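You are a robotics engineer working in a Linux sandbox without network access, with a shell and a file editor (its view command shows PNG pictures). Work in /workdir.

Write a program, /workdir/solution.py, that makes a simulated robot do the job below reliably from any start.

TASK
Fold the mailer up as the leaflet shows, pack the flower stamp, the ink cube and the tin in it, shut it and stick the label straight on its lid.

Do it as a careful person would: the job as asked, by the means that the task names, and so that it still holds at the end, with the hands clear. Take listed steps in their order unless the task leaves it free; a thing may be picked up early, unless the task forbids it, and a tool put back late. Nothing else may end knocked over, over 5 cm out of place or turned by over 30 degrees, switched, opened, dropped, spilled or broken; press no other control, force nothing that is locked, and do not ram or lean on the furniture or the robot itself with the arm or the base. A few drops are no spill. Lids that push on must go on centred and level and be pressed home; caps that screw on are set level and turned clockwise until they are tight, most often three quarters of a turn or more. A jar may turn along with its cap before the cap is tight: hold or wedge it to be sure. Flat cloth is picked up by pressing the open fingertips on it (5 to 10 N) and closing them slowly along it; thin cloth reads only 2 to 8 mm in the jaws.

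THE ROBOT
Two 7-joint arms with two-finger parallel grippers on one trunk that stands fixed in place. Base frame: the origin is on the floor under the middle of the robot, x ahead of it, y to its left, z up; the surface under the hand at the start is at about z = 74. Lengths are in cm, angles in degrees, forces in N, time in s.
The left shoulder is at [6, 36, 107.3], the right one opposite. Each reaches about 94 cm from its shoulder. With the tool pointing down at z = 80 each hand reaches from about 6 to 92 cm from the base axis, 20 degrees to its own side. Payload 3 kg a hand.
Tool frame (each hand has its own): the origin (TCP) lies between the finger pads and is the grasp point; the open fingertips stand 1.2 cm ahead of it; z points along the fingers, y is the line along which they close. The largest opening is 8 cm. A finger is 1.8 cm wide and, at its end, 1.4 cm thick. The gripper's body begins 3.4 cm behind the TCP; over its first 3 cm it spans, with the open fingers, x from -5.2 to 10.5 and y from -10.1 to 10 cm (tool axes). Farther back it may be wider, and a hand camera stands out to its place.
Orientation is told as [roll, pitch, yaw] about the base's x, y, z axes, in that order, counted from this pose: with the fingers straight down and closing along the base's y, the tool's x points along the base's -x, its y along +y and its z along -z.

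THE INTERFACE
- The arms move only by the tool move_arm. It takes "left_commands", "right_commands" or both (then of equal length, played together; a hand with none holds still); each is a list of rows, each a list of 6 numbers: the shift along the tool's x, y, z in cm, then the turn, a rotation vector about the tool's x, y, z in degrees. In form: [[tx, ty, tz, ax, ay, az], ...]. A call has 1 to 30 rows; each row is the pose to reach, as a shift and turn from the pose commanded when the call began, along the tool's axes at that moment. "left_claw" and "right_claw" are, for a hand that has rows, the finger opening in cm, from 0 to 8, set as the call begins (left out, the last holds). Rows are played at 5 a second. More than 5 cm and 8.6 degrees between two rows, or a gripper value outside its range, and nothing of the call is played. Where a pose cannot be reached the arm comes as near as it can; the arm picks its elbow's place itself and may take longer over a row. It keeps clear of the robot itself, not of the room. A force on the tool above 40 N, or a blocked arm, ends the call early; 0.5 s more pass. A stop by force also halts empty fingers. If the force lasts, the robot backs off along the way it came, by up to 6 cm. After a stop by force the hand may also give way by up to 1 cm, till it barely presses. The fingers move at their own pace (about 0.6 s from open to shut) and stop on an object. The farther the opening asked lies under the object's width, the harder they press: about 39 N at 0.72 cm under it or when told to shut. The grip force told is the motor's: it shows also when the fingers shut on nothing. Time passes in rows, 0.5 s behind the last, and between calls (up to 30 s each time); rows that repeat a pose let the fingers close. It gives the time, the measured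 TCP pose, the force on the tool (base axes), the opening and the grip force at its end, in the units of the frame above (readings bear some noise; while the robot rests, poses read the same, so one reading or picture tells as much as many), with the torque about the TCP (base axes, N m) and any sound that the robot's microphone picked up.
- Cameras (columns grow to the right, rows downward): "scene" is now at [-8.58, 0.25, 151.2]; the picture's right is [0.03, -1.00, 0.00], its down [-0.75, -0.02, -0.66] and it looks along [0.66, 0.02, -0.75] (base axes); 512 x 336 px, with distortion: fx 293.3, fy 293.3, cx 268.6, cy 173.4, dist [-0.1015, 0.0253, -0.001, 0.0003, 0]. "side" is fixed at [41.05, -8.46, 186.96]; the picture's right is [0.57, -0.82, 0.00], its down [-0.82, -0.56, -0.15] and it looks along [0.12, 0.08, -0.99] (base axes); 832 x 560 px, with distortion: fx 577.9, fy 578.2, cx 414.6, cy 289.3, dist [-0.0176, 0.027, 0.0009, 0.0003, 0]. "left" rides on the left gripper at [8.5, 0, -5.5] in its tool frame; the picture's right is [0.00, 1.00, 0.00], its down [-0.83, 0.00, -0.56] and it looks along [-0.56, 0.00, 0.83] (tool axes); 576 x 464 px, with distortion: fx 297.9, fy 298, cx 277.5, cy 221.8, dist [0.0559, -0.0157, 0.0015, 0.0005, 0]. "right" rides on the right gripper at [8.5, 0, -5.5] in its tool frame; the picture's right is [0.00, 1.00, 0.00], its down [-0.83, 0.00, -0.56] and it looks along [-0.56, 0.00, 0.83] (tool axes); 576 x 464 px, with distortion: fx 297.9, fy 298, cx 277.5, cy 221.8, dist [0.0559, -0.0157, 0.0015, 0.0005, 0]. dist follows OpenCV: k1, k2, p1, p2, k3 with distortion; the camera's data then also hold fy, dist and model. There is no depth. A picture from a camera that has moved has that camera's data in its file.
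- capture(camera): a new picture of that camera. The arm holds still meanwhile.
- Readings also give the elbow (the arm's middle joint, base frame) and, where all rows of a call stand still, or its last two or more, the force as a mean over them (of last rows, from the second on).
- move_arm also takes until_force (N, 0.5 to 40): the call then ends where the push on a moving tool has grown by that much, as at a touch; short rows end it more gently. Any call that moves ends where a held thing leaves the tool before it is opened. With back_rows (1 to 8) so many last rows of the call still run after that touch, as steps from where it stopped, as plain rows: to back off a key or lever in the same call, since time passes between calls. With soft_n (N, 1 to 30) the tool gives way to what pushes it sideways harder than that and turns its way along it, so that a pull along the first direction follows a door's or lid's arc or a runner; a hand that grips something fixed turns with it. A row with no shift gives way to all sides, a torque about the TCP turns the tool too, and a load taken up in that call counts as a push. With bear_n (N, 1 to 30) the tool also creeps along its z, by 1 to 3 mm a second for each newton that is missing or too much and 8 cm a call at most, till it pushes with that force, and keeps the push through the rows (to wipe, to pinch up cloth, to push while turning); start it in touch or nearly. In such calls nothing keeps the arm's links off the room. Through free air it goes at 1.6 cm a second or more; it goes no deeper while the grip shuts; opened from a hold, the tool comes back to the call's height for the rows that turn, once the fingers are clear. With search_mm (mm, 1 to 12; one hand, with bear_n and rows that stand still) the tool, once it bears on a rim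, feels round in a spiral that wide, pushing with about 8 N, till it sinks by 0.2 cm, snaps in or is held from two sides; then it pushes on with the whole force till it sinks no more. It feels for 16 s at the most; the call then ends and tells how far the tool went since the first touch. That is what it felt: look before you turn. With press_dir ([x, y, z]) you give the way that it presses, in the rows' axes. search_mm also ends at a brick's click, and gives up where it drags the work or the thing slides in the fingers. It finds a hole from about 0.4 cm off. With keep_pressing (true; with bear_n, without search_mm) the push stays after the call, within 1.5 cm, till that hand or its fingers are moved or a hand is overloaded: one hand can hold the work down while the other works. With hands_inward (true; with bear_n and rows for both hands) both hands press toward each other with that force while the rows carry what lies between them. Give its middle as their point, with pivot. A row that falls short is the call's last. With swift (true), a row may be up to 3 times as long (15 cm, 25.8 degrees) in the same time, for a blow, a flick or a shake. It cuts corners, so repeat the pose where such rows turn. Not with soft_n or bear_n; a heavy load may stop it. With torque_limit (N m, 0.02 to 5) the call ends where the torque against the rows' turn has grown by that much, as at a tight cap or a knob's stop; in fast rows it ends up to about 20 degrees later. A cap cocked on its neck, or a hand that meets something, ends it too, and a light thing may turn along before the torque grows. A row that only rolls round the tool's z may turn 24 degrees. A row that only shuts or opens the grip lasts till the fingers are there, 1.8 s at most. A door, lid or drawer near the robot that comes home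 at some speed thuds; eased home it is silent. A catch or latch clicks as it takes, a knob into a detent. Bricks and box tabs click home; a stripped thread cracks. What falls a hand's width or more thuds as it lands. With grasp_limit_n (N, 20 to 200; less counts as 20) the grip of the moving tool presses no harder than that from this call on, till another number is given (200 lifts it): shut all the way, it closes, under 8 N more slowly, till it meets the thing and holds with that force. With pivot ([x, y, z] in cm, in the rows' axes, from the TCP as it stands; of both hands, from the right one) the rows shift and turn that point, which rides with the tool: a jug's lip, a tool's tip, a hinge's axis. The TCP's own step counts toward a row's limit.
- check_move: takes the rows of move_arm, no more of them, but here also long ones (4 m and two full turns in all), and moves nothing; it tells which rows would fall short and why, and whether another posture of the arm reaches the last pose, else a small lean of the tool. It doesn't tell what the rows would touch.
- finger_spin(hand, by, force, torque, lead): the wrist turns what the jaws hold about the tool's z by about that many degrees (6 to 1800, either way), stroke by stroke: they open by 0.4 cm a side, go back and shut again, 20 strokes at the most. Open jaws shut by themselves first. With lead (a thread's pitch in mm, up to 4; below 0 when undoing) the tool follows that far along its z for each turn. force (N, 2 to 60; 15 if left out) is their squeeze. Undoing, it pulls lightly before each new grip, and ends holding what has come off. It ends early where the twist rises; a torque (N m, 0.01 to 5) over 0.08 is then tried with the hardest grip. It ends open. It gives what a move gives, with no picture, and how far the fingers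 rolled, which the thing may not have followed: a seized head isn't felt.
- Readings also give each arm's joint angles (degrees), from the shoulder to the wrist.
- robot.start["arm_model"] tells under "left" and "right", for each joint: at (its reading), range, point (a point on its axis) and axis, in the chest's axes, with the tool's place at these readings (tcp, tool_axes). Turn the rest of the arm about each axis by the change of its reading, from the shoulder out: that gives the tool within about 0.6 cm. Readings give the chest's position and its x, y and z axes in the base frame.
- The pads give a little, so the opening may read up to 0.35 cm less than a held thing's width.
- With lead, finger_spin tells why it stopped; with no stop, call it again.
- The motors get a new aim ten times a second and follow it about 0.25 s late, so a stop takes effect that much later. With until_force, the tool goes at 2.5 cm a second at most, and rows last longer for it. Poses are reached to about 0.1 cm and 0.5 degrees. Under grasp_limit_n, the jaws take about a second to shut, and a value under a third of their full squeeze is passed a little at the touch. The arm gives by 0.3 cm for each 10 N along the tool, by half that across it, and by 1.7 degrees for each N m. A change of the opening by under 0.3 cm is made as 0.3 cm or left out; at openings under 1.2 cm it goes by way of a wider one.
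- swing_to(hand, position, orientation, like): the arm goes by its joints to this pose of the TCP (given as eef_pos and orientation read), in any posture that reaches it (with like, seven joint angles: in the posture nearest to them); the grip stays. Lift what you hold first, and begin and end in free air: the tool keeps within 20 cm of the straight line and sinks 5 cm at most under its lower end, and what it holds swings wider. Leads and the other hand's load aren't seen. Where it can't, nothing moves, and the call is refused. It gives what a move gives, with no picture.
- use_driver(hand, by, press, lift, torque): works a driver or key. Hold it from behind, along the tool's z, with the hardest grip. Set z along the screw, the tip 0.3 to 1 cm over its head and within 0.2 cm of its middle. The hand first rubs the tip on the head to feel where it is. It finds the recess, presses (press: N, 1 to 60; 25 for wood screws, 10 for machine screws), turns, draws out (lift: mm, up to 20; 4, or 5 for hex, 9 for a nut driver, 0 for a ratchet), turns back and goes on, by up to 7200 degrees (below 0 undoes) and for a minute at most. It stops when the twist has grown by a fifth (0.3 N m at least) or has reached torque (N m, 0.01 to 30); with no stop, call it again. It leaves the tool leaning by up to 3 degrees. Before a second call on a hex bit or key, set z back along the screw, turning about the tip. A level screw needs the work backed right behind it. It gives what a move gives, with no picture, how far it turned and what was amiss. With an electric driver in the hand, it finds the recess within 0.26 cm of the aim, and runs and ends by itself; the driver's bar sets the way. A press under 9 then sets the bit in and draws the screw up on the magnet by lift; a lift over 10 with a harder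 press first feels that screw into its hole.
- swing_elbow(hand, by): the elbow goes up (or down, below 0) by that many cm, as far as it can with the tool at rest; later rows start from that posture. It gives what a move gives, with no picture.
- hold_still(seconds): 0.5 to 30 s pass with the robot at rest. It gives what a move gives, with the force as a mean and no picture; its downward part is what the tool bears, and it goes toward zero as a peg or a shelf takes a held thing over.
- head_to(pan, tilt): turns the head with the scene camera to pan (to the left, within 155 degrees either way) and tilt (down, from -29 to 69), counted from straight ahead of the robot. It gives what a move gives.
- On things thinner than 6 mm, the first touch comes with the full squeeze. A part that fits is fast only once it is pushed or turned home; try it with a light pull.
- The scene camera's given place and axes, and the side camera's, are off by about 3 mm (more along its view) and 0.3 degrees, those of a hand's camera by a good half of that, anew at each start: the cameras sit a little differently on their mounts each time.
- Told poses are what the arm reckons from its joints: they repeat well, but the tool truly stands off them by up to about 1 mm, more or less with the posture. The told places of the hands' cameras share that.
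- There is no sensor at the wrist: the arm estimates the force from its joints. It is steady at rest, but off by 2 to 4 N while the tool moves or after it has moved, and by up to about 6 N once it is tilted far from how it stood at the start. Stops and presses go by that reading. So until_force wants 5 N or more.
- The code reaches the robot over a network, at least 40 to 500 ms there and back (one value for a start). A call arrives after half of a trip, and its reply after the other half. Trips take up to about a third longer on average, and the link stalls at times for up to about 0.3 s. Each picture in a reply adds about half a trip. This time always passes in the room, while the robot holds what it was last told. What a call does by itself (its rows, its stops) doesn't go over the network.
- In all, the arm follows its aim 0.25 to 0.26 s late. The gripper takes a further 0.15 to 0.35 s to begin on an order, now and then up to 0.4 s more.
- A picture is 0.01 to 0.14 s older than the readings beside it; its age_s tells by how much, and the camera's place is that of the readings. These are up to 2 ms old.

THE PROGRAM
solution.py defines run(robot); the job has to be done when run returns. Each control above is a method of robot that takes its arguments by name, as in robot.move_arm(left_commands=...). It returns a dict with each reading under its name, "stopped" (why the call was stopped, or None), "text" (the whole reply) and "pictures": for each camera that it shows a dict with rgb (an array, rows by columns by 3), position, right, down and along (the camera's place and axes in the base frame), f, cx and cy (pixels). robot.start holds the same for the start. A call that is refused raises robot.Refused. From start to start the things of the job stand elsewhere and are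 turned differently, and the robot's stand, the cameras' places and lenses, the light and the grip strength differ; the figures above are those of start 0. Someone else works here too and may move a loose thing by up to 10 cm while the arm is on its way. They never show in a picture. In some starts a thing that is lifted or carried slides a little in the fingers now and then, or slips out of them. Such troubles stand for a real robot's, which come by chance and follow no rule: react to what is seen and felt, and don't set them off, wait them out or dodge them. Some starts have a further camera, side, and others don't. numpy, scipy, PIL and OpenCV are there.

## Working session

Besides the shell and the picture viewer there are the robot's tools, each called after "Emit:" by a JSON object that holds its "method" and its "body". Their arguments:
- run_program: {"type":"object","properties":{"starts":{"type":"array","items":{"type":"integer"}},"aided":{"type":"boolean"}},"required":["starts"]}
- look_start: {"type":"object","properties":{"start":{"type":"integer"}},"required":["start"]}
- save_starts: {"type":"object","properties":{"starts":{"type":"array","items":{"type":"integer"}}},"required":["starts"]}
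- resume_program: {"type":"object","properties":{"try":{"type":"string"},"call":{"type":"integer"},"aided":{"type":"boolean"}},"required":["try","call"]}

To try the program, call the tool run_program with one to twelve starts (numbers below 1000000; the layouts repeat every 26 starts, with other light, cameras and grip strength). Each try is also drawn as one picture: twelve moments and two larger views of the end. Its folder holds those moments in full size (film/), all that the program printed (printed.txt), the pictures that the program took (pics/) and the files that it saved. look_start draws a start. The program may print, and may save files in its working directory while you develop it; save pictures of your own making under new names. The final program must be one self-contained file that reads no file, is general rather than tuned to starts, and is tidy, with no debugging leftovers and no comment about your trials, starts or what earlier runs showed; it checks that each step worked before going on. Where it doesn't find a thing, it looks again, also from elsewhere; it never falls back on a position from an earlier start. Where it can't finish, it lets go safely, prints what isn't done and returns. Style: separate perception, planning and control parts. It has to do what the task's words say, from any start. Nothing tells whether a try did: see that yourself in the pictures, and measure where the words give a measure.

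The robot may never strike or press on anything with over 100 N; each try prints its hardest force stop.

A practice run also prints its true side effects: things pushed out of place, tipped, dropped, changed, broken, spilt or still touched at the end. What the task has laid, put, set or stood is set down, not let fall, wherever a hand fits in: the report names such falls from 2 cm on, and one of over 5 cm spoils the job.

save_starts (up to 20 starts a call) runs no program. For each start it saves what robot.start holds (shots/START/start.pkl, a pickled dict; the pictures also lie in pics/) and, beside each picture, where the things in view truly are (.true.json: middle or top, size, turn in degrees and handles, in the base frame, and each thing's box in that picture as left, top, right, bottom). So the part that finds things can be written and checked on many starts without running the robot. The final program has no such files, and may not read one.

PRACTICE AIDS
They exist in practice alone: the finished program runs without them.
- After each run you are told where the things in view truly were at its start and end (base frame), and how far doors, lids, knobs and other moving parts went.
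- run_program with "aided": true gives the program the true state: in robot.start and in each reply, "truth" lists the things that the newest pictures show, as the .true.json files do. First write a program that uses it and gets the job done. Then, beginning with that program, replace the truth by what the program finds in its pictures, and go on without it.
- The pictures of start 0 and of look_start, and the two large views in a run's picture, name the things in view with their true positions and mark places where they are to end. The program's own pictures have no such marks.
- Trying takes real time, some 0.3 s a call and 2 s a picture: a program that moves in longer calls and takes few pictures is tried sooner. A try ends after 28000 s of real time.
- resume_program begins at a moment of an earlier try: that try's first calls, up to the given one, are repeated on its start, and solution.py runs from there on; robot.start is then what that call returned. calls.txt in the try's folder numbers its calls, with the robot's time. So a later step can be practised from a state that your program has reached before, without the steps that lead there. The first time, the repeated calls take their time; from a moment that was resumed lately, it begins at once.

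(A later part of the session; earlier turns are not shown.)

```bash
cd /workdir; sed -n 520,910p src/e_job.py
```

```text
    def rock_side(self, hand, clicks):
        """With the double wall between the fingers, rocks the hand till so many clicks have been heard."""
        arms = self.arms
        arms.bear(hand, 20, 6)
        self.trace('pressed', hand)  #DEV
        for rock in (6, 8, 10):
            arms.bear(hand, 12, 6)
            for degrees, swing in ((rock, 0.4), (-rock, 1.5)):
                pose = self.here(hand)
                self.go(hand, pose.turned(pose @ vec(0, 0, -PALM), Y, -SIDE[hand] * degrees), swing=swing, bear_n=12)
                self.trace(f'rocked {degrees}', hand)  #DEV
            arms.bear(hand, 12, 8, claw=0, grasp_limit_n=20)
            self.trace('squeezed', hand)  #DEV
            if self.mock(): arms.clicks += 2  #DEV
            if arms.clicks >= clicks:
                break
            arms.bear(hand, 12, 5, claw=0.9)
        self.go(hand, *[self.here(hand)] * 3, claw=3, grasp_limit_n=200)
        arms.lift_off(hand)
        self.go_aside(hand, self.here(hand).shifted(6 * Z), self.here(hand).shifted(vec(SIDE[hand] * 8, -3, 10)))
        self.trace('released', hand)  #DEV

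    def lock_side(self, hand):
        """Rolls a raised side over its ears till both of its tabs have clicked into the base."""
        outer, top, inner, clicks = f'{hand} outer', f'{hand} top', f'{hand} inner', self.arms.clicks + 2

        def attempt():
            self.roll_side(hand)
            self.rock_side(hand, clicks)

        def locked():
            if self.arms.clicks >= clicks:
                self.angles.update({outer: 90, top: 90, inner: 90, 'front': 88})
                return True
            self.look({outer: 60, top: 30, inner: 70}, {outer: 90, top: 90, inner: 90})
            return False

        self.persist(f'the {hand} side did not lock', attempt, locked, tries=4)

    def fold_side(self, hand):
        self.fold_ears(hand)
        self.raise_side(hand)
        self.lock_side(hand)
        self.let_go('right') if hand == 'left' else self.leave_wall('left')
        self.look()

    # --- Packing

    def see_item(self, name, near, reach):
        """The pose of a thing's top, as the left hand's camera sees it on the board or on the table."""
        if self.mock(): return self.true_item(name)  #DEV
        view = self.view('left')
        item = find_item(view, name, top_at(near, name, self.board), reach)
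        item = item and find_item(view, name, top_at(item.p, name, self.board), 6)
        self.compare_item(name, item)  #DEV
        return item

    def locate(self, name, middle):
        """Looks for a thing outside the box, from over that point and then from other places round it."""
        for shift in ((0, 0), (0, -12), (-10, 6), (8, -6), (0, 12)):
            near = vec(*middle[:2] + shift, BOARD_TOP)
            self.arms.go('left', searching_pose(near, self.box))
            self.arms.set_elbow('left', SPREAD - 5)
            item = self.see_item(name, near, 24)
            if item and not over_base(self.box.inverse() @ item.p):
                return item
        return None

    def has(self, name):
        return abs(self.arms.opening('left') - ITEMS[name].width) < 0.6

    def take(self, name, item):
        """Takes a thing by its top, after a last look from close by. Returns whether the jaws have it."""
        arms, clear = self.arms, 10
        for _ in range(4):
            grip = item_grip(name, item)
            arms.go('left', grip.shifted(clear * Z), grip.shifted(5 * Z), grip.shifted(3 * Z), claw=min(ITEMS[name].width + 2.6, 8))
            self.trace('hover', 'left')  #DEV
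            expected, item = item, self.see_item(name, item.p, 13)
            if item is None or self.room.crowds_hand(self.box, item):
                break
            if np.linalg.norm(item.p - expected.p) < 0.8:
                grip = grip.shifted(item.p - expected.p)
                if not arms.go('left', grip.shifted(2.2 * Z), grip, step=0.5, until_force=9):
                    arms.go('left', *[grip] * 3, claw=0)
                    self.trace('gripped', 'left')  #DEV
                    if self.has(name):
                        return True
                    arms.go('left', *[grip] * 3, claw=8)
                break
            clear = 6
            arms.shift('left', 3 * Z)
        arms.shift('left', 8 * Z)
        return False

    def set_in(self, name):
        """Sets the thing in the jaws into the box. Returns the place where it slipped out of them, if it did."""
        low, raised = in_box(name), self.here('left').shifted(3 * Z)
        over = low.shifted(vec(0, -0.8, 6.5))
        past_wing = raised.shifted(min(-25.5 - raised.p[0], 0) * X) if raised.p[1] > -3 else raised

        def carry(*poses, step):
            if self.has(name):
                self.go('left', *poses, step=step, loaded=True)

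        carry(raised, past_wing, beside_box(4.5), step=3)
        self.trace('beside', 'left')  #DEV
        self.refit(['scene'])
        carry(beside_box(8.5).shifted(5 * X), Pose((over.p[0], min(over.p[1], -3.5), over.p[2]), over.R), over, step=2.5)
        carry(low.shifted(2 * Z), step=2.5)
        slipped = None if self.has(name) else self.arms.aim['left'].p
        if slipped is None:
            self.go('left', low, step=0.5, until_force=8)
            self.go('left', *[self.here('left')] * 4, claw=self.arms.opening('left') + 1.0)
        self.trace('opened' if slipped is None else 'SLIPPED', 'left')  #DEV
        self.go('left', self.here('left').shifted(3 * Z), step=1)
        now = self.here('left')
        if now.p[0] > -20 and now.p[1] > -5:
            self.go('left', Pose((*now.p[:2], 9.5), now.R), Pose((now.p[0], -3.5, 11), over.R), step=3)
            self.go('left', beside_box(12))
        return slipped

    def pack_item(self, name):
        slipped = None
        for _ in range(6):
            self.trace('to ' + name)  #DEV
            item = self.locate(name, self.board.p if slipped is None else slipped)
            if item is None:
                if slipped is not None and over_base(self.box.inverse() @ slipped):
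                    return          # it slipped over the box and lies nowhere outside it
                raise Trouble(f'the {name} was not found')
            if self.room.crowds_hand(self.box, item):
                self.go('left', self.aside('left').shifted(10 * Z))
                self.move_box('right', self.room.packing_place(self.box, item.p[None, :2]))
            if self.take(name, item):
                slipped = self.set_in(name)
                if slipped is None:
                    return
        raise Trouble(f'the {name} could not be packed')

    # --- The lid

    def sweep_wing(self, hand):
        """Sweeps a wing of the upright lid inward from the side, far enough to spring back square."""
        s, start, end = SIDE[hand], wing_push(hand, -25), wing_push(hand, 85)
        self.hold_wall(OTHER[hand])
        self.trace('to wing', hand)  #DEV
        self.from_aside(hand, start.shifted(vec(s * 5, -2, 8)), start.shifted(s * 4 * X), start, spread=0, claw=0)
        self.go(hand, *[wing_push(hand, a) for a in steps(-25, 155, 6)], step=1.5)
        self.arms.wait(CREASE_TIME)
        self.trace('wing 155', hand)  #DEV
        self.go(hand, *[wing_push(hand, a) for a in steps(155, 85, 14)], end.shifted(s * 3 * X), step=1.5)
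        self.go_aside(hand, end.shifted(vec(s * 6, -2, 7)))
        self.leave_wall(OTHER[hand])
        self.trace('wing done', hand)  #DEV

    def fold_wing(self, hand):
        wing = f'{hand} wing'

        def folded():
            self.look_round({wing: 85, 'lid': 0}, {wing: 25, 'lid': 0})
            return self.angles[wing] > 70

        self.persist(f"the lid's {wing} is not folded in", lambda: self.sweep_wing(hand), folded)

    def fold_tuck(self):
        """Tilts the upright lid and folds its tuck flap."""
        (start, *tilt), onto_edge, crease = creasing_ways('left')
        self.trace('to lid', 'left')  #DEV
        self.from_aside('left', start.shifted(vec(-14, -3, 5)), start.shifted(5 * Z), start, claw=0)
        self.go('left', *tilt)
        self.trace('lid 27', 'left')  #DEV
        self.go('left', *onto_edge, step=0.3, swing=2)
        self.trace('on edge', 'left')  #DEV
        self.go('left', *crease, step=0.5, swing=3)
        self.trace('creased', 'left')  #DEV

    def refold_tuck(self):
        start, *way = refolding_way('left', self.angles['lid'], self.angles['tuck'])
        self.from_aside('left', righted(start.backed(3).shifted(vec(-6, 0, 6)), 0.6), start.backed(3), claw=0)
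        self.trace('before tuck', 'left')  #DEV
        if getattr(self, 'watch', 0): self.verbose(5)  #DEV
        self.go('left', start, *way, step=0.5, swing=3)
        self.verbose(0); self.trace('refolded', 'left')  #DEV

    def check_tuck(self):
        if self.mock(): return  #DEV
        folded, *unfolded = [{'lid': lid, 'tuck': tuck} for lid, tuck in ((13, 96), (36, 2), (8, 2), (60, 40))]
        if likeliest(self.view('scene'), self.box, self.angles, [folded, *unfolded]) != folded:
            raise Trouble('the tuck flap has slipped off the fingertips')

    def lower_lid(self):
        """Lowers the lid by its folded tuck flap, till the flap is well inside the front wall."""
        folding, leading, passing = tucking_ways('left')
        self.check_tuck()
        self.go('left', *folding, step=0.6, swing=5)
        self.trace('lid 46', 'left')  #DEV
        for pose in leading:            # the flap follows the finger a little late
            if getattr(self, 'spoil', 0): pose = pose.shifted(-1.2 * Y)  #DEV
            self.go('left', pose, step=0.5)
            self.trace('lower', 'left')  #DEV
        if getattr(self, 'spoil', 0): passing = [p.shifted(-1.2 * Y) for p in passing]; self.spoil = 0  #DEV
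        self.go('left', *passing[:2], step=0.3)
        self.trace('passed', 'left')  #DEV
        if self.go('left', *passing[2:], step=0.3, until_force=14):
            raise Trouble('the tuck flap stands on the front wall')
        self.trace('deep', 'left')  #DEV

    def hand_over_lid(self):
        """Moves the hand that held the side wall onto the lid, so that the other can let go of it."""
        held, tucking = self.here('right'), self.here('left')
        self.go('right', held.shifted(vec(0.6, 0, 1.1)), held.shifted(vec(1.8, 0, 2.2)), step=1)
        self.go('right', held.shifted(vec(1.8, 2, 6)), on_lid('right', 72).shifted(2.5 * Z), on_lid('right', 72), on_lid('right', 78), step=2)
        self.trace('on lid', 'right')  #DEV
        self.go_aside('left', tucking.shifted(vec(0, -0.5, 2)), tucking.shifted(vec(-2, -0.5, 5)), tucking.shifted(vec(-6, 2, 10)))

    def press_lid(self):
        self.go('right', *[on_lid('right', angle) for angle in steps(78, 86, 2)])
        self.trace('lid 86', 'right')  #DEV
        self.arms.bear('right', 12, 10)
        self.arms.hold_down('right', 12)
        self.arms.wait(CREASE_TIME)
        self.trace('lid pressed', 'right')  #DEV
        self.let_go('right')
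        self.trace('shut', 'right')  #DEV

    def shut_lid(self):
        def attempt():
            lid, tuck = self.angles.get('lid', 0), self.angles.get('tuck', 0)
            if lid > 60 and tuck > 85:          # the flap is inside, but the lid has risen again
                self.from_aside('right', on_lid('right', 55).shifted(vec(6, 0, 6)), *[on_lid('right', a) for a in steps(50, 78, 5)], claw=0)
            else:
                self.hold_wall('right')
                self.fold_tuck() if lid < 22 and tuck < 20 else self.refold_tuck()
                self.lower_lid()
                self.hand_over_lid()
            self.press_lid()

        def shut():
            self.angles['back'] = 90
            self.look_round(*[{'lid': a, 'tuck': b} for a, b in ((90, 90), (68, 105), (50, 52), (10, 3))])
            return self.angles['lid'] > 80

        self.persist('the lid does not stay shut', attempt, shut, tries=4)

    # --- The label

    def see_label(self):
        """Looks at the label on its feeder from close by."""
        for height, slant in ((14, 15), (22, 25), (18, 5)):
            self.arms.go('right', looking(self.label.p, vec(-0.5, -1, 0), height, slant))
            self.arms.set_elbow('right', 0)
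            if self.mock(): return self.true_item('label')  #DEV
            label = find_label(self.view('right'), self.label)
            self.compare_item('label', label)  #DEV
            if label:
                return label
        raise Trouble('the label was not found')

    def reach_label(self, label, grasp):
        """Brings the open jaws round the label's free end from the front. Returns whether the arm got there."""
        arms, hand, skew = self.arms, grasp.hand, grasp.skew
        if hand == 'left':
            arms.go('right', tool((50, -62, 108), -X))
            arms.set_elbow('left', 0)
        arms.grip(hand, 2.6)
        if not arms.swing(hand, label_swings(label, self.box, skew)[0], grasp.pinching):
            return False
        self.items = ['label']; self.trace('swung', hand)  #DEV
        before = label_pinch(label, skew, 2.2, -5.6), label_pinch(label, skew, 0.2, -5.1)
        try:
            arms.go(hand, *before, step=2.5)
            arms.go(hand, label_pinch(label, skew, 0.2), label_pinch(label, skew, 0.95), step=0.8)
        except Trouble:
            arms.go(hand, before[0], before[0].shifted(12 * Z))
            return False
        self.trace('at label', hand)  #DEV
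        return True

    def peel_label(self, label, grasp):
        """Peels the label off its feeder and brings it over the lid. Returns whether it has left the feeder."""
        arms, hand, over_lid = self.arms, grasp.hand, label_swings(label, self.box, grasp.skew)[1]
        arms.go(hand, *[arms.aim[hand]] * 4, claw=0)
        self.trace('pinched', hand)  #DEV
        arms.go(hand, *[label_peel(label, grasp.skew, length) for length in steps(0, 5.8, 0.38)])
        arms.shift(hand, 8 * Z, step=2)
        self.trace('peeled', hand)  #DEV
        arms.travel(hand, over_lid, grasp.laying)
        if self.mock(): return True  #DEV
        left_behind = find_fed_label(self.view('scene'))
        return not (left_behind and left_behind.near(label, 2, 15))

    def fetch_label(self):
        """Returns the grasp by which the label then hangs over the lid."""
        choice = 0
        for _ in range(5):
            self.go_both({hand: [self.aside(hand)] for hand in OUTWARD})
            label = self.see_label()
            grasp = label_grasps(self.arms.limbs, label, self.box)[choice]
            self.mock() or print('   grasp', grasp[:3])  #DEV
            if not self.reach_label(label, grasp):
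                choice += 1
            elif self.peel_label(label, grasp):
                return grasp
            print('   RETRY label')  #DEV
            self.swing_aside(grasp.hand, like=tool(Z, -Y))
        raise Trouble('the label could not be taken off its feeder')

    def lay_label(self, grasp):
        """Lays the label on the lid from its far end on. The other hand pins it while the first lets go, then presses it on."""
        arms, hand, skew, other = self.arms, grasp.hand, grasp.skew, OTHER[grasp.hand]
        s, pin = SIDE[other], label_pin(other)
        low = THICK * np.sin(np.radians(LABEL_LEAN)) + 0.25 + 0.01 * abs(skew)
        self.go(hand, label_laid(skew, 6).shifted(Z), step=2)
        self.trace('over lid', hand)  #DEV
        self.go(hand, *[label_laid(skew, height) for height in steps(6, low, 0.28)])
        self.trace('laid', hand)  #DEV
        self.from_aside(other, pin.shifted(vec(s * 12, 3, 6)), pin, claw=0)
        arms.press_down(other, 8)
        self.trace('pinned', other)  #DEV
        free = label_laid(skew, low).shifted(0.45 * Z)
        self.go(hand, free, free, free, claw=1.2)
        self.go(hand, free.shifted(-3.5 * Y), step=0.4)
        self.trace('drawn', hand)  #DEV
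        self.go(hand, free.shifted(vec(0, -4.5, 3.5)), free.shifted(vec(-s * 3, -3, 7)))
        self.swing_aside(hand, like=tool(Z, -Y))
        arms.lift_off(other)
        for y in (2.7, 0, -2.7):
            dab = tool((LABEL_X, y, LID_TOP + 1), -Y, at=(0, 0, TIP))
            self.go(other, dab.shifted(1.5 * Z), dab, claw=2)
            arms.touch_down(other, 1.8)
            arms.bear(other, 10, 4)
            self.trace('dabbed', other)  #DEV
            arms.lift_off(other)

    def check_label(self, hand):
        place = self.box @ Pose((LABEL_X, 0, LID_TOP))
        for height in (12, 20):
            self.go(hand, looking(vec(LABEL_X, 0, LID_TOP), -Y, height, 22), claw=8)
            if self.mock(): return  #DEV
            label = find_label(self.view(hand), place)
            self.compare_item('label', label); self.trace('stuck', hand); print('   label at', label and ((place.inverse() @ label).p, (place.inverse() @ label).yaw))  #DEV
            if label and label.near(place, 2, 8):
                return
        raise Trouble('the label is not seen straight on the lid')

    # --- The whole job

    def fold_mailer(self):
        self.survey()
        self.clear_board()
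        self.raise_front()
        self.place_blank()
        self.raise_back()
        self.stand_walls()
        self.fold_side('left')
        self.move_box('left', self.room.places()[1])
        self.fold_side('right')

    def pack(self):
        self.move_box('right', self.room.packing_place(self.box, self.room.items))
        self.items = list(ITEMS)  #DEV
        for name in ITEMS:
            self.pack_item(name)
        self.items = 0  #DEV
        self.go_aside('left')
        self.look()

    def shut(self):
        self.move_box('right', self.room.places()[1])
        self.fold_wing('right')
        self.fold_wing('left')
        self.shut_lid()

    def stick_label(self):
        grasp = self.fetch_label()
        self.lay_label(grasp)
        self.check_label(OTHER[grasp.hand])

    def give_up(self):
        """Sets down what the left hand may carry, and takes both hands off the work."""
        arms = self.arms
        if any(self.has(name) for name in ITEMS) and arms.gripping('left'):
            arms.shift('left', (TABLE + 1.9 - arms.aim['left'].p[2]) * Z, step=0.5, until_force=8)
            arms.grip('left', arms.opening('left') + 1.5)
        if self.box is not None:
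            self.draw_back()
```

```bash
cd /workdir; cat src/bd_poses.py src/z_run.py
```

```text
# ---------------------------------------------------------------------------
# Planning: poses of the hands, in the blank's frame unless they are given a thing's pose
# ---------------------------------------------------------------------------

SIDE = {'left': -1.0, 'right': 1.0}         # along the blank's x, as it lies for the work
EAR_OPENING = 6.0
FLAP = 6.3                                  # from a side flap's edge to the crease that it is lifted round
PINCH, DEEP_PINCH = 1.2, 2.4                # from the inner wall's edge to the TCP
LID_TOP = HEIGHT + 0.2
CREASED = 9, 97, 16                         # the folds of lid and tuck flap, and the hand's lean, once the flap is creased
LABEL_LEAN = 52                             # as flat as the table lets the hand lie
LABEL_X = 2.0                               # the leaflet shows the label this far right of the lid's middle
PEEL_BAR = -1.35                            # where the label leaves the feeder, from the label's middle
LABEL_POSTURES = (('left', (60, 55, -4, 75, -65, 35, 15), (64, 20, -9, 135, -100, 33, 58)),     # at the feeder, over the lid
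                  ('right', (20, 22, -20, 138, 140, 28, -60), (47, 19, 3, 138, -105, 35, -123)),
                  ('right', (5, 20, 0, 140, -135, 30, -110), (47, 19, 3, 138, -105, 35, -123)))
Grasp = namedtuple('Grasp', 'strain hand skew pinching laying')
Item = namedtuple('Item', 'width height period place')      # period: degrees between two grips that are alike
ITEMS = {'flower stamp': Item(5.0, 1.8, 180, (2.2, -3.05)),
         'ink cube': Item(3.4, 1.8, 90, (-3.1, -3.05)),
         'tin': Item(4.4, 1.7, 10, (-0.8, 1.35))}


def looking(target, camera, height, slant):
    """A pose that high over the target from which the hand camera sees it at that slant."""
    return tool(target + ((height + 5.5) * np.tan(np.radians(slant)) - 8.5) * unit(camera) + height * Z, camera)


def side_views(box):
    """For both hands, a way to where their cameras see the whole mailer."""
    return {hand: [looking(box @ (0, 4, 0), sign * Y, 28, 38)] for hand, sign in OUTWARD.items()}


def waiting_pose(box, hand, like):
    """A pose in free air on the hand's own side of the blank, turned as `like` is."""
    camera = turn(Z, lean_and_yaw(box.R @ like.R, hand)[1]) @ -X
    place = vec(np.clip(box.p[0], 48, 56), box.p[1] + 29 * OUTWARD[hand], box.p[2] + 22)
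    return box.inverse() @ tool(place, camera)


def board_hold(board):
    """Fingertips between the things on the board."""
    spot = max(board @ [(0, y, 1) for y in (-4.2, 4.2)], key=lambda spot: np.linalg.norm(spot[:2] - SHOULDER['left']))
    return tool(spot, max((sign * board.R[:, 1] for sign in (1, -1)), key=lambda v: v @ vec(-0.5, 1, 0)), at=(0, 0, TIP))


def edge_ways(on_edge, length, beyond, floor, last):
    """Three ways for a fingertip that presses on a flat panel's edge: up with that edge, round behind the
    panel when it has sprung back, and over till the panel is folded by `last`."""
    def on_arc(angle, radius, under=0.0):
        a = np.radians(angle)
        return on_edge(radius * np.cos(a) - beyond, floor + radius * np.sin(a) - under)

    up = [on_arc(a, length - np.interp(a, [0, 8, 25, 45, 64], [0.35, 0.35, 0.5, 0.5, 0.35])) for a in steps(0, 64, 4)]
    behind = [on_arc(62, length + 1), on_arc(35, length + 1.5), on_arc(15, length + 1.2), on_arc(15, length + 0.7, 0.9)]
    over = [on_arc(a, np.interp(a, [70, 100], [length, length - 1.2]), np.interp(a, [15, 25, 70, 100], [0.9, 1.2, 1.2, 0]))
            for a in steps(10, last, 7)]
    return up + up[-1:] * 5, behind, over


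def front_lift(box):
    """For the flat blank as it lies: the hand that lifts the front wall, the other hand's hold on the base, and
    on_edge(out, height), which puts the lifting fingertip that far from the crease and that high."""
    worker = 'right' if box.R[1, 1] > -0.05 else 'left'
    outward, ahead, _ = box.R.T @ (OUTWARD[worker] * Y)
    x = 5.0 * np.sign(outward) if abs(outward) > 0.5 else -3.0 * np.sign(box.R[0, 0])
    hold = standing(tool((x - 4.5 * outward, 3.4, 0), Y, (-14 * outward, 30), at=(FINGER, 0, TIP)), 0, CARD + 1)

    def on_edge(out, height):
        lean = np.interp(out, [1.0, 4.0], [17, 0]) * vec(outward, min(1.3 * ahead, 0))
        pose = tool((x, -DEPTH - out, height), -Y, lean, at=(-FINGER, 0, TIP))
        return pose.shifted(-THICK * abs(np.sin(np.radians(lean[0]))) * Z)

    return worker, hold, on_edge


def front_grip(lean):
    """Pinches the front wall and holds it upright."""
    return tool((5.0, -DEPTH, HEIGHT - 1.2), X, (lean, 0))


def carried_base(grip, angle):
    """The grip on the front wall, with the base folded up from the back wall by that angle."""
    return grip.turned(FRONT_CREASE, X, 0.7 * angle).turned(BACK_CREASE, X, -angle)


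def back_hold():
    return standing(tool((-9.0, 11.5, 0), Y, (-3, 33), at=(FINGER, 0, TIP)), 0, CARD + 1)


def flap_hold(hand):
    """On the left the hand keeps off the lid's wing, on the right it keeps off the feeder."""
    s = SIDE[hand]
    return standing(tool((-18.5 if hand == 'left' else 17.0, -1.0, 0), s * X, (s * 12, 0), at=(FINGER, 0, TIP)), 5.5, CARD + 1)


def front_push(angle, opening):
    """The outside of a finger against the front wall. Open jaws keep the hand off the back wall."""
    a = np.radians(angle)
    radius, under = np.interp(angle, [70, 100], [FRONT, 5.0]), np.interp(angle, [70, 100], [1.1, 0])
    return tool((4.0, -DEPTH - radius * np.cos(a), radius * np.sin(a) - under + CARD), X, (10, 0),
                at=(0, -opening / 2 - THICK, TIP))


def behind_tuck(angle):
    """Fingers behind the far end of the back wall, lid and tuck flap, while these are still in one plane."""
    a = np.radians(angle)
    return tool((3.0, DEPTH + 23.4 * np.cos(a), 23.4 * np.sin(a) - 2.6), Y, (0, np.interp(angle, [55, 85], [0, 48])),
                at=(-FINGER, 0, TIP))


def back_push(angle):
    point = on_panel({'back': angle}, 'back', 3.0, DEPTH + 5.3, -CARD / 2)
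    return tool(point, Y, (0, np.interp(angle, [86, 148], [48, 5])), at=(-FINGER, 0, TIP))


def ear_push(hand, wall, angle):
    """A finger behind an ear that is folded by `angle`. At the back the hand leans past the lid's wing.
    The finger first slides toward the crease: else it tips the wall over till the ear's edge jams on the flap."""
    s, name = SIDE[hand], f'{hand} {wall} ear'

    def along(*values):
        return np.interp(angle, [-16, 0, 25, 50, 70, 95, 125, 150], values)

    if wall == 'back':
        skew, radius = along(93, 93, 86, 74, 62, 52, 38, 20), along(5.1, 5.1, 4.7, 4.3, 4.2, 4.2, 4.4, 4.6)
        outward, ahead = along(28, 28, 31, 33, 34, 34, 29, 14), along(-5, 1, 3, 0, -2, -3, -6, -10)
    else:
        skew, radius = along(-38, -36, -30, -24, -18, -12, -10, -10), along(4.4, 4.4, 3.8, 3.5, 3.8, 4.3, 4.6, 4.7)
        outward, ahead = along(6, 6, 8, 10, 10, 12, 14, 15), along(-6, -6, -6, -4, -2, 0, 2, 4)
    panel = panel_poses({wall: along(84, 84, 84, 84, 84, 84, 82, 79), name: angle})[name]
    point = panel @ vec(s * (EAR_X + radius), (1 if wall == 'back' else -1) * (DEPTH + 2.4), 0)
    pose = tool((*point[:2], 2.4), turn(Z, s * skew) @ -Y, (s * outward, ahead), at=(0, -s * EAR_OPENING / 2, TIP))
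    inward = unit(panel.R[:, 2] * (1, 1, 0))
    return pose.shifted(-FINGER * abs(inward @ pose.R[:, 0]) * inward)


def behind_wing(hand, angle):
    """A finger behind the lid's flat wing, with the back wall at that angle."""
    s = SIDE[hand]
    point = on_panel({'back': angle}, f'{hand} wing', s * 11.8, 19.5, -CARD / 2)
    return tool(point, s * X, (s * 35, 0), at=(0, -s * 4.0, TIP))


def before_front(hand, gap, height=4.2):
    s = SIDE[hand]
    return tool((s * 7.0, -DEPTH - gap, height), -Y, at=(-FINGER, -s * EAR_OPENING / 2, TIP))


def wall_finger(hand, out, height, opening=0.0, lean=0.0, across=THICK):
    """Jaws across a side wall, with the corner of the fingertips that lies `across` inward of the
    inner pad at that distance from the middle and that height."""
    s = SIDE[hand]
    return tool((s * out, -1.0, height), -Y, (s * lean, 0), at=(0, s * (opening / 2 + across), TIP))


def behind_side(hand, out, height, opening, lean=0.0):
    """Jaws across a side wall, the outer pad against its outside."""
    return wall_finger(hand, out + CARD / 2, height, opening, lean, -opening)


def side_push(hand, angle):
    a = np.radians(angle)
    return behind_side(hand, WIDTH + 5.3 * np.cos(a), 5.3 * np.sin(a), 5.0, 40)


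def inner_grip(hand, angle, depth):
    """Pinches a side's inner wall that far from its edge, with the outer wall raised by that angle (from 4 on)."""
    def inner_wall(outer):
        folds = {f'{hand} outer': outer, f'{hand} top': 6, f'{hand} inner': 80 - 0.8 * (outer - 4)}
        return panel_poses(folds)[f'{hand} inner']

    grip = tool(inner_wall(4) @ vec(SIDE[hand] * (FLAP_EDGE - depth), -1.0, CARD / 2), -Y)
    return inner_wall(angle) @ inner_wall(4).inverse() @ grip


def unbending_way(hand):
    """A deep pinch on the inner wall that turns it from sloping outward to past upright, and presses the outer wall down."""
    def grip(outer, slope):
        folds = {f'{hand} outer': outer, f'{hand} inner': slope - outer}
        return tool(on_panel(folds, f'{hand} inner', s * (FLAP_EDGE - DEEP_PINCH), -1.0), -Y, (s * (90 - slope), 0))

    s = SIDE[hand]
    return [grip(outer, slope) for outer, slope in np.linspace((28, 48), (5, 100), 10)]


def wall_hold(hand):
    """Fingertips over the outer corner of a finished side wall's top, where they can't slip into the box and
    leave the lid's way free. The hand is turned clear of the lid's wing."""
    s = SIDE[hand]
    return tool((s * (WIDTH + CARD / 2), -3.7, SIDE_TOP + 1), turn(Z, -s * 24) @ (s * X), (s * 37, 0), at=(0, 0, TIP))


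def off_wall(hand):
    """On the way from that hold. A hand that went on leaning would fold its arm up against the shoulder."""
    return righted(wall_hold(hand).shifted(vec(SIDE[hand] * 6, 0, 4)), 0.55)


def top_at(place, name, board):
    """The point over that place where a thing's top is, standing on the board or on the table."""
    on_board = np.all(abs((board.inverse() @ vec(*place[:2], 0))[:2]) < np.divide(BOARD_SIZE, 2))
    return vec(*place[:2], (BOARD_TOP if on_board else TABLE) + ITEMS[name].height)


def searching_pose(near, box):
    """The left hand's camera over a point, with the hand within reach and clear of the upright lid."""
    pose = looking(near, vec(-0.6, 0.8, 0), 24, 26)
    return pose.shifted(vec(max(46 - pose.p[0], 0), max(box.p[1] + 22 - pose.p[1], 0), 0))


def item_grip(name, item):
    """The left hand's grip on a thing. Close to its shoulder the arm reaches only with the hand leaning outward."""
    outward = (item.p - (*SHOULDER['left'], 0)) * (1, 1, 0)
    lean = np.clip(2.5 * (31.5 - np.linalg.norm(outward)), 0, 20)
    facing = outward if lean > 0 else vec(-0.8, 0.6, 0)
    camera = max((turn(Z, item.yaw + 90 + a) @ X for a in range(0, 360, ITEMS[name].period)), key=lambda v: v @ facing)
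    return tool(item.p - 1.1 * Z, camera, lean * unit(outward)[:2], at=(0, 0, TIP))


def beside_box(height):
    """From here a hand passes in front of the lid's wing into the box."""
    return tool((-25.5, -3.5, height), -Y, at=(0, 0, TIP))


def in_box(name):
    """Holds a thing over its place, as low as the walls let the hand come. At the back it leans off the lid."""
    x, y = ITEMS[name].place
    return tool((x, y, 2.2), -Y, (0, -9), at=(0, 0, TIP)) if y > 0 else tool((x, y, 1.95), -Y, at=(0, 0, TIP))


def over_base(point):
    return abs(point[0]) < WIDTH and abs(point[1]) < DEPTH


def wing_push(hand, angle):
    """A finger behind a wing of the upright lid, which gives way a little."""
    s, a = SIDE[hand], np.radians(angle)
    give = np.interp(angle, [0, 20, 50, 90, 120, 150], [0, 0.8, 0.6, 0, -0.4, -1.0])
    radius = np.interp(angle, [0, 60, 90, 120], [4.3, 4.3, 4.6, 4.3])
    point = vec(s * (WING_X + radius * np.cos(a)), DEPTH - radius * np.sin(a) - give, HEIGHT + 5.5)
    return tool(point, -Y, (s * 75, 0), at=(FINGER * np.interp(angle, [70, 110], [1, -1]), -s * THICK, TIP))


def on_tuck(hand, lid, tuck, lean, along=TUCK, across=-0.05):
    """Shut jaws on the tuck flap, `along` from its crease. The fingertips touch it `across` behind their middle."""
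    s = SIDE[hand]
    point = on_panel({'back': 90, 'lid': lid, 'tuck': tuck}, 'tuck', s * 3.3, 23.51 + along, -CARD / 2)
    return tool(point, s * X, (0, -lean), at=(0, -s * across, TIP))


def creasing_ways(hand):
    """Three ways. The first tilts the upright lid, the second brings the fingertips onto the tuck flap's edge,
    the third folds the flap by pushing that edge toward the lid's hinge."""
    folds = (22, 13, 13), (17, 28, 16), (12, 45, 16), (9, 62, 16), (8, 80, 16), CREASED
    return ([on_tuck(hand, lid, max(lid / 5, 0), 0, TUCK - 1, -THICK) for lid in steps(-21, 27, 6)],
            [on_tuck(hand, 24, 4, 8)], [on_tuck(hand, *fold) for fold in folds])


def refolding_way(hand, lid, tuck):
    """Fingertips on the edge of a tuck flap that sticks out from the half shut lid. They raise the lid as they fold the flap."""
    lean = np.clip(lid + tuck / 5 - 12, 12, 48)
    folds = [(lid, tuck, lean), *np.linspace((lid, max(tuck, 0) + 15, lean), CREASED, 7)]
    return [on_tuck(hand, *fold) for fold in folds]


def tucking_ways(hand):
    """Three ways that lower the lid. On the first the fingertips fold the flap further, on the second they lead it inside
    the front wall. On the last they pass down outside that wall, while the gripper's body bears on the lid."""
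    def poses(*folds):
        return [on_tuck(hand, *fold, THICK).shifted(0.25 * Y) for fold in folds]

    s = SIDE[hand]
    return (poses((15, 108, 10, 3.9), (20, 112, -5, 3.8), (30, 113, -20, 3.7), (38, 113, -13, 3.6), (46, 114, -7, 3.4)),
            poses((54, 116, -2, 3.2), (60, 116, 0, 3.0), (66, 112, 0, 2.8), (73, 103, 0, 2.7)),
            [tool((s * 3.3, -DEPTH - out, height), s * X, at=(0, -s * THICK, TIP))
             for out, height in ((-0.5, 6.55), (0.65, 6.5), (0.9, 5.3), (1.5, 3.8))])


def on_lid(hand, angle):
    s = SIDE[hand]
    point = on_panel({'back': 90, 'lid': angle}, 'lid', s * 6.6, 20.0, -CARD / 2)
    return tool(point, s * X, (s * 28, 0), at=(FINGER, s * THICK, TIP))


def over_label(point, skew):
    """Jaws on a label that runs along y, leaning toward its near end and turned sideways in their own plane by `skew`."""
    pose = tool(point, -X, (0, -LABEL_LEAN), at=(0, 0, TIP))
    return pose.turned(np.asarray(point, float), pose.R[:, 1], skew)


def label_pinch(label, skew, height, along=-2.6):
    return label @ over_label((0, along, height), skew)


def label_peel(label, skew, length):
    """Holds the label's free end with that length peeled off the feeder."""
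    slope = np.radians(np.interp(length, [0, 2], [38, 52]))
    return label_pinch(label, skew, (1.6 + length) * np.sin(slope), PEEL_BAR + length - (1.6 + length) * np.cos(slope))


def label_laid(skew, height):
    """Holds the label's near end that high over the lid, while its far end stays on its place."""
    reach = np.sqrt(6.7 ** 2 - (1.08 * height) ** 2)
    return over_label((LABEL_X, 4.0 - reach, LID_TOP + height), skew)


def label_swings(label, box, skew):
    """The poses in free air to which the arm is swung: before the feeder and over the lid."""
    return label_pinch(label, skew, 14, -4.6), box @ label_laid(skew, 6).shifted(8 * Z)


def label_grasps(limbs, label, box):
    """The ways to take the label and to lay it, those that strain the arm least first."""
    def rated(skew, hand, pinching, laying):
        at_feeder, over_lid = label_swings(label, box, skew)
        poses = ((at_feeder, pinching), (over_lid, laying), (label_peel(label, skew, 0), pinching),
                 (box @ label_laid(skew, 2).shifted(-3 * Y), laying))
        postures, strains = zip(*(limbs[hand].easiest(pose, like) for pose, like in poses))
        return Grasp(max(strains) + 0.014 * abs(skew) + 0.1 * (hand == 'right'), hand, skew, *postures[:2])

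    grasps = (rated(skew, *posture) for skew in (0, -14, 14) for posture in LABEL_POSTURES)
    return sorted(grasps, key=lambda grasp: grasp.strain)


def label_pin(hand):
    return standing(tool((LABEL_X, 2.0, 0), Y, (SIDE[hand] * 8, 20), at=(FINGER, 0, TIP)), 0, LID_TOP + 1)


def run(robot):
    job = Job(robot)
    if job.mock(): robot.job, robot.outlines = job, mailer_outlines
    try:
        stages = STAGES[None]
        m = robot.T['mailer'] if job.mock() else things(robot.start).get('mailer')
        for n, c in CENTRES.items():
            if m and np.hypot(*np.subtract(m['centre'][:2], c[:2])) < 0.3 and abs(m['yaw'] - c[2]) < 2: stages = STAGES.get(n, stages)
        if not job.mock() and robot.start['t'] > 1: stages = STAGES[min((k for k in STAGES if type(k) is float), key=lambda k: abs(k - robot.start['t']))]
        for stage in stages:
            job.mock() or print('==', stage[:30], 'call', job.arms.calls)
            job.mock() or job.save(stage)
            exec(stage[1:], globals(), dict(job=job)) if stage[0] == '!' else eval('job.' + stage + ('' if stage.endswith(')') else '()'))
    except Exception:
        job.report()
    job.mock() or print('== end call', job.arms.calls)
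```

```bash
cd /workdir; cat src/c_ctrl.py src/a_geo.py src/b_blank.py
```

```text
# ---------------------------------------------------------------------------
# Control: the arms
# ---------------------------------------------------------------------------

class Arms:
    """Both arms, moved through poses given in the base frame."""

    def __init__(self, robot):
        self.robot = robot
        self.reading = robot.start
        self.calls = 0  #DEV
        self.clicks = 0
        self.adrift = set()     # hands whose aim was read under load, and is to be read anew in free air
        self.pressing = {}      # hand -> the force with which it holds the work down
        self.aim = {hand: self.pose(hand) for hand in OUTWARD}
        self.limbs = {hand: Limb(robot.start, hand) for hand in OUTWARD}

    def pose(self, hand):
        R = Rotation.from_euler('xyz', self.reading[f'{hand}_orientation'], degrees=True).as_matrix()
        return Pose(self.reading[f'{hand}_eef_pos'], R @ TOOL_DOWN)

    def opening(self, hand):
        return self.reading[f'{hand}_gripper_width']

    def joints(self, hand):
        return self.reading[f'{hand}_joint angles']

    def gripping(self, hand):
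        return self.reading[f'{hand}_finger_force'] > 10

    def force(self, hand):
        return np.array(self.reading[f'{hand}_wrist_force'])

    def move(self, ways, claws=None, step=4.5, swing=8.0, loaded=False, **options):
        """Plays hand -> list of poses, the n-th poses of both hands reached together. Ends early, and returns why,
        at a touch that was asked for ('touch', or 'knock' if it was hard) or, `loaded`, where the load is 'lost'."""
        count = max(len(way) for way in ways.values())
        goals = [{hand: way[min(k, len(way) - 1)] for hand, way in ways.items()} for k in range(count)]
        rows, jolts = self._rows(goals, step, swing), 0
        for hand in ways:
            self.pressing.pop(hand, None)
        while rows:
            if getattr(self, 'hook', 0) and len(rows) > self.chunk and not options: self._play(rows[:self.chunk], claws or {}, options); self.hook(list(ways)[0]); rows = rows[self.chunk:]; continue  #DEV
            done, stop = self._play(rows[:30], claws or {}, options)
            getattr(self, 'hook', 0) and self.hook(list(ways)[0])  #DEV
            if stop in ('jolt', 'knock'):       # an overload ends the other hand's push as well
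                for hand, force in list(self.pressing.items()):
                    self.hold_down(hand, force)
            if stop in ('touch', 'knock') or (stop == 'lost' and loaded):
                return stop
            jolts += stop is not None
            if stop == 'short' or jolts > 2:
                raise Trouble('a move was cut short')
            rows = self._rows(rows[done:], min(step, 2.5), swing) if stop else rows[done:]
        return None

    def _rows(self, goals, step, swing):
        rows, now = [], dict(self.aim)
        for goal in goals:
            n = max(rows_needed(now[hand], goal[hand], hand, step, swing) for hand in goal)
            rows += [{hand: between(now[hand], goal[hand], (i + 1) / n, hand) for hand in goal} for i in range(n)]
            now.update(goal)
        return rows

    def _play(self, rows, claws, options):
        """One call. Returns how many rows are done, and what stopped it, if anything."""
        call = dict(options)
        for hand in rows[0]:
            shifts = [self.aim[hand].inverse() @ row[hand] for row in rows]
            call[f'{hand}_commands'] = [[*map(float, s.p), *map(float, Rotation.from_matrix(s.R).as_rotvec(degrees=True))]
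                                        for s in shifts]
            if hand in claws:
                call[f'{hand}_claw'] = float(claws[hand])
        self.reading = self.robot.move_arm(**call)
        self.calls += 1  #DEV
        text, stopped = self.reading['text'], self.reading['stopped']
        extra = [l for l in text.split('\n') if not l.startswith(('t:', 'left_', 'right_', 'chest', 'head pan', 'left joints allow', 'right joints allow', 'stops so far', 'hardest press')) and 'as was asked' not in l]  #DEV
        extra += [l for l in text.split('\n') if l not in extra and any(w in l.lower() for w in ('click', 'sound', 'hear', 'thud'))]  #DEV
        if extra: print('   >>', self.reading['t'], f'c{self.calls}', [e.replace('the force on the tool passed its limit at', '').replace('(the readings are from after the stop)', '').replace('the commanded pose is now the measured one', '')[:170] for e in extra])  #DEV
        self.clicks += sum(line.count('click') for line in text.splitlines() if line.startswith('heard'))
        short = 'out of reach' in text
        for hand in rows[0]:
            far = np.linalg.norm(rows[-1][hand].p - self.aim[hand].p) > 2
            self.aim[hand] = rows[-1][hand]
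            if stopped or short or 'bear_n' in options:
                self.aim[hand] = self.pose(hand)
                self.adrift.add(hand)
            elif hand in self.adrift and far and np.linalg.norm(self.force(hand)) < 6:
                self.aim[hand] = self.pose(hand)
                self.adrift.remove(hand)
            e = self.aim[hand].inverse() @ self.pose(hand); a = np.degrees(Rotation.from_matrix(e.R).magnitude())  #DEV
            if (np.linalg.norm(e.p) > 0.3 or a > 1.5) and np.linalg.norm(self.force(hand)) < 6 and hand not in self.adrift: print(f'   off {hand[0]} c{self.calls}', self.pose(hand).p - self.aim[hand].p, f'{a:.1f}', np.int32(self.reading[hand + '_joint angles']))  #DEV
        if short or not stopped:
            return len(rows), 'short' if short else None
        row = re.search(r'stopped in row (\d+)', text)
        done = min(int(row.group(1)) if row else len(rows), len(rows)) - 1
        if 'left the tool' in text:
            return done, 'lost'
        if 'until_force' in options:
            return done, 'knock' if 'passed its limit' in text else 'touch'
        return done, 'jolt'

    def go(self, hand, *poses, claw=None, **options):
        return self.move({hand: list(poses)}, None if claw is None else {hand: claw}, **options)

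    def shift(self, hand, v, **options):
        return self.go(hand, self.aim[hand].shifted(v), **options)

    def grip(self, hand, opening, **options):
        self.go(hand, self.aim[hand], claw=opening, **options)

    def swing(self, hand, pose, like):
        """Goes to a pose in free air, in the posture nearest to these joint angles. Returns whether it could."""
        angles = Rotation.from_matrix(pose.R @ TOOL_DOWN).as_euler('xyz', degrees=True)
        try:
            self.reading = self.robot.swing_to(hand=hand, position=pose.p.tolist(), orientation=angles.tolist(),
                                               like=[float(angle) for angle in like])
        except self.robot.Refused:
            print('   refused', traceback.format_exc().split('\n')[-2], hand, np.int32(self.joints(hand)), np.int32(like), self.aim[hand].p, pose.p)  #DEV
            return False
        self.calls += 1  #DEV
        type(self.robot).__name__ == 'Mock' or print('   swung', self.reading['t'], hand[0], self.reading['stopped'], np.int32(like), np.int32(self.reading[hand + '_joint angles']))  #DEV
        self.aim[hand] = self.pose(hand)
        return not self.reading['stopped']

    def travel(self, hand, pose, like):
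        """Swings to a pose. If no way there is found, tries again with the hand upright, and at last goes there by rows."""
        for stop in (righted(self.aim[hand], 1).shifted(6 * Z), righted(pose, 1).shifted(6 * Z)):
            if self.swing(hand, pose, like):
                return
            with suppress(Trouble):
                self.go(hand, stop)
        if not self.swing(hand, pose, like):
            self.go(hand, pose)

    def picture(self, camera):
        reply = self.robot.capture(camera=camera)
        self.calls += 1; self.shot = reply  #DEV
        return reply['pictures'][camera]

    def turn_head(self, pan, tilt):
        self.reading = self.robot.head_to(pan=pan, tilt=tilt)
        self.calls += 1  #DEV

    def wait(self, seconds):
        self.reading = self.robot.hold_still(seconds=seconds)
        self.calls += 1  #DEV

    def set_elbow(self, hand, spread, rise=0.0):
        """In free air, gives an arm the posture to begin a step from. Left to itself, the elbow drifts. Spread far out,
        it keeps the wrist bent and away from the other arm. If the hand has to swing round for it, it first rises that far."""
        if type(self.robot).__name__ == 'Mock': spread = self.robot.segment(hand, spread)  #DEV
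        limb, now = self.limbs[hand], self.joints(hand)
        joints = limb.posture(self.aim[hand], spread)
        (_, height, _), (_, height_now, spread_now) = limb.forward(joints), limb.forward(now)
        change = abs(joints - now)
        if change.max() < 10:
            return
        if min(spread, spread_now) > 12 and change[[2, 4]].max() < 90:
            self.reading = self.robot.swing_elbow(hand=hand, by=float(height - height_now))
            self.calls += 1; type(self.robot).__name__ == 'Mock' or print('   elbow', hand[0], f"{spread_now:.0f} {spread} {limb.forward(self.reading[hand + '_joint angles'])[2]:.0f}", self.pose(hand).p - self.aim[hand].p)  #DEV
        else:
            if rise:
                self.shift(hand, rise * Z)
            self.swing(hand, self.aim[hand], limb.posture(self.aim[hand], spread))

    def touch_down(self, hand, depth=1.4):
        """From a centimetre over a surface, lowers the hand ever more slowly. Returns whether it touched."""
        over, drops = self.aim[hand], [0.3, 0.5, 0.65, *np.arange(0.75, depth, 0.04)]
        for _ in range(3):
            stop = self.go(hand, *[over.shifted(-drop * Z) for drop in drops], until_force=5)
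            if stop != 'knock':
                return stop is not None
            self.go(hand, over)     # the hand has given way, so its height tells nothing
        raise Trouble(f'the {hand} hand could not touch down gently')

    def bear(self, hand, force, rows, **options):
        """Pushes straight down with that force for so many rows."""
        down = [float(v) for v in self.aim[hand].R.T @ -Z]
        self.go(hand, *[self.aim[hand]] * rows, bear_n=force, press_dir=down, **options)

    def hold_down(self, hand, force):
        self.aim[hand] = self.pose(hand)
        self.bear(hand, force, 4, keep_pressing=True)
        self.pressing[hand] = force

    def press_down(self, hand, force):
        """Lowers the fingertips onto what lies a centimetre under them and leaves them pressing."""
        if not self.touch_down(hand, 1.8):
            raise Trouble(f'the {hand} hand felt nothing under it')
        self.hold_down(hand, force)

    def lift_off(self, hand):
        self.shift(hand, 3 * Z)
        self.aim[hand] = self.pose(hand)
import re
from collections import namedtuple
from contextlib import suppress

import numpy as np
import cv2
from scipy.optimize import least_squares
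from scipy.spatial.transform import Rotation
import pickle, traceback  #DEV
np.set_printoptions(precision=2, suppress=True, linewidth=200)  #DEV
_log = open('log.txt', 'w'); _print = print  #DEV
def print(*a): _print(*a, file=_log, flush=True)  #DEV


class Trouble(Exception):
    """A step could not be done."""


# ---------------------------------------------------------------------------
# Geometry
# ---------------------------------------------------------------------------

X, Y, Z = np.eye(3)
TOOL_DOWN = np.diag([-1.0, 1.0, -1.0])
OUTWARD = {'left': 1.0, 'right': -1.0}      # along the base's y
OTHER = {'left': 'right', 'right': 'left'}
SHOULDER = {'left': np.array([6.0, 36.0]), 'right': np.array([6.0, -36.0])}
TIP = 1.2                   # from the TCP to the fingertips
PALM = 3.4                  # from the TCP back to the gripper's body
FINGER = 0.9                # half a finger's width
THICK = 1.4                 # a finger's thickness at its end


def vec(*v):
    return np.array(v, float)


def unit(v):
    return np.asarray(v, float) / np.linalg.norm(v)


def turn(axis, degrees):
    return Rotation.from_rotvec(unit(axis) * np.radians(degrees)).as_matrix()


def heading(v):
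    return np.degrees(np.arctan2(v[1], v[0]))


def wrapped(degrees, middle=0.0, period=360.0):
    return (degrees - middle + period / 2) % period - period / 2 + middle


def steps(a, b, most):
    """Evenly spaced values after a, up to b."""
    return np.linspace(a, b, int(np.ceil(abs(b - a) / most)) + 1)[1:]


class Pose:
    def __init__(self, p=(0, 0, 0), R=None):
        self.p = np.array(p, float)
        self.R = np.eye(3) if R is None else R

    def __matmul__(self, other):
        if isinstance(other, Pose):
            return Pose(self.p + self.R @ other.p, self.R @ other.R)
        return np.asarray(other, float) @ self.R.T + self.p

    def inverse(self):
        return Pose(-self.R.T @ self.p, self.R.T)

    def shifted(self, v):
        return Pose(self.p + v, self.R)

    def backed(self, distance):
        return self.shifted(-distance * self.R[:, 2])

    def turned(self, point, axis, degrees):
        G = turn(axis, degrees)
        return Pose(point + G @ (self.p - point), G @ self.R)

    def near(self, other, distance, degrees):
        return np.linalg.norm(self.p - other.p) < distance and abs(wrapped(self.yaw - other.yaw)) < degrees

    @property
    def yaw(self):
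        return heading(self.R[:, 0])


def flat_pose(x, y, z, yaw):
    return Pose((x, y, z), turn(Z, yaw))


def tool(point, camera, lean=(0, 0), at=(0, 0, 0)):
    """Tool pose with its fingers down and its camera toward `camera`, leant by `lean` (degrees
    toward x and y) and placed so that the tool's point `at` lies on `point`."""
    R = turn(Z, heading(camera) - 180) @ TOOL_DOWN
    R = Rotation.from_rotvec(np.radians([-lean[1], lean[0], 0])).as_matrix() @ R
    return Pose(np.asarray(point, float) - R @ np.asarray(at, float), R)


def standing(pose, opening, height):
    """The pose, raised or lowered till the lowest corner of its fingertips is at that height."""
    corners = [(x, y, TIP) for x in (-FINGER, FINGER) for y in (-opening / 2 - THICK, opening / 2 + THICK)]
    return pose.shifted((height - (pose @ corners)[:, 2].min()) * Z)


def lean_of(R):
    """The rotation vector by which a tool leans from pointing down."""
    axis = np.cross(-Z, R[:, 2])
    size = np.linalg.norm(axis)
    return axis / max(size, 1e-9) * np.arctan2(size, -R[2, 2])


def lean_and_yaw(R, hand):
    """Splits a tool's turn into a lean and a yaw within that wrist's range."""
    lean = lean_of(R)
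    upright = Rotation.from_rotvec(-lean).as_matrix() @ R @ TOOL_DOWN
    return lean, wrapped(heading(upright[:, 0]), -90 * OUTWARD[hand])


def righted(pose, share):
    """The pose with that share of its lean taken out."""
    return Pose(pose.p, Rotation.from_rotvec(-share * lean_of(pose.R)).as_matrix() @ pose.R)


def turn_between(a, b, hand):
    """Lean and yaw at a, and their changes on the way to b."""
    (lean_a, yaw_a), (lean_b, yaw_b) = lean_and_yaw(a.R, hand), lean_and_yaw(b.R, hand)
    short_way = wrapped(yaw_b - yaw_a)
    return lean_a, yaw_a, lean_b - lean_a, short_way if abs(short_way) < 20 else yaw_b - yaw_a


def between(a, b, share, hand):
    lean, yaw, more_lean, more_yaw = turn_between(a, b, hand)
    R = Rotation.from_rotvec(lean + more_lean * share).as_matrix() @ turn(Z, yaw + more_yaw * share) @ TOOL_DOWN
    return Pose(a.p + (b.p - a.p) * share, R)


def rows_needed(a, b, hand, step, swing):
    _, _, more_lean, more_yaw = turn_between(a, b, hand)
    angle = 1.05 * np.hypot(np.degrees(np.linalg.norm(more_lean)), more_yaw)
    return max(1, int(np.ceil(max(np.linalg.norm(b.p - a.p) / step, angle / swing) - 1e-6)))


# ---------------------------------------------------------------------------
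# The blank. Its frame: origin under the middle of the base, x to the right, y toward the lid.
# ---------------------------------------------------------------------------

CARD = 0.15                 # thickness
DEPTH = 5.85                # from the middle to the front and back creases
WIDTH = 8.58                # from the middle to the side creases
HEIGHT = 6.2
SIDE_TOP = 6.37             # the top of a finished side wall
FRONT = 6.12                # the front wall's height
TUCK = 5.76                 # the tuck flap's length
EAR_X, WING_X = 8.35, 7.74
FLAP_EDGE = 21.35
FRONT_CREASE, BACK_CREASE = vec(0, -DEPTH, CARD / 2), vec(0, DEPTH, CARD / 2)


def make_panels():
    """name -> (parent, point on the crease, axis of folding, outline on the flat blank)"""
    def mirrored(outline):
        return [(-x, y) for x, y in outline[::-1]]

    def whole(half):
        return half + mirrored(half)

    panels = {
        'base': (None, None, None, whole([(WIDTH, -DEPTH), (WIDTH, DEPTH)])),
        'front': ('base', (0, -DEPTH), (-1, 0),
                  whole([(0.5, -11.1), (0.95, -11.55), (1.05, -11.97), (EAR_X, -11.97), (EAR_X, -DEPTH)])),
        'back': ('base', (0, DEPTH), (1, 0), whole([(EAR_X, DEPTH), (EAR_X, 12.05)])),
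        'lid': ('back', (0, 12.05), (1, 0), whole([(WING_X, 12.05), (WING_X, 23.51)])),
        'tuck': ('lid', (0, 23.51), (1, 0),
                 whole([(7.38, 23.51), (7.38, 26.9), (7.1, 28.05), (6.3, 28.95), (5.1, 29.27)]))}
    ear = [(EAR_X, 5.97), (13.5, 5.97), (13.8, 6.3), (13.8, 10.2), (11.2, 11.7), (EAR_X, 11.9)]
    side = {
        'outer': ('base', WIDTH, [(WIDTH, -5.9), (14.8, -5.9), (14.8, 5.9), (WIDTH, 5.9)]),
        'top': ('outer', 14.8, [(14.8, -5.62), (15.27, -5.62), (15.27, 5.62), (14.8, 5.62)]),
        'inner': ('top', 15.27, [(15.27, -5.62), (21.35, -5.28), (21.35, 5.28), (15.27, 5.62)]),
        'front ear': ('front', EAR_X, [(x, -y) for x, y in ear[::-1]]),
        'back ear': ('back', EAR_X, ear),
        'wing': ('lid', WING_X, [(WING_X, 12.2), (9.0, 12.55), (10.5, 13.45), (12.0, 15.0), (13.2, 17.15),
                                 (13.2, 21.1), (WING_X, 23.05)])}
    for hand, sign in (('right', 1), ('left', -1)):
        for name, (parent, x, outline) in side.items():
            panels[f'{hand} {name}'] = (f'{hand} {parent}' if parent in side else parent, (sign * x, 0), (0, -sign),
                                        outline if sign > 0 else mirrored(outline))
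    return panels


PANELS = make_panels()


def panel_poses(angles):
    poses = {'base': Pose()}
    for name, (parent, point, axis, _) in PANELS.items():
        if parent:
            poses[name] = poses[parent] @ Pose().turned(vec(*point, CARD / 2), vec(*axis, 0), angles.get(name, 0.0))
    return poses


def panel_outlines(angles):
    return {name: pose @ [(x, y, CARD / 2) for x, y in PANELS[name][3]] for name, pose in panel_poses(angles).items()}


def on_panel(angles, name, x, y, inside=0.0):
    """Where a point of the flat blank, `inside` over a panel's middle plane, is with these folds."""
    return panel_poses(angles)[name] @ vec(x, y, CARD / 2 + inside)
```

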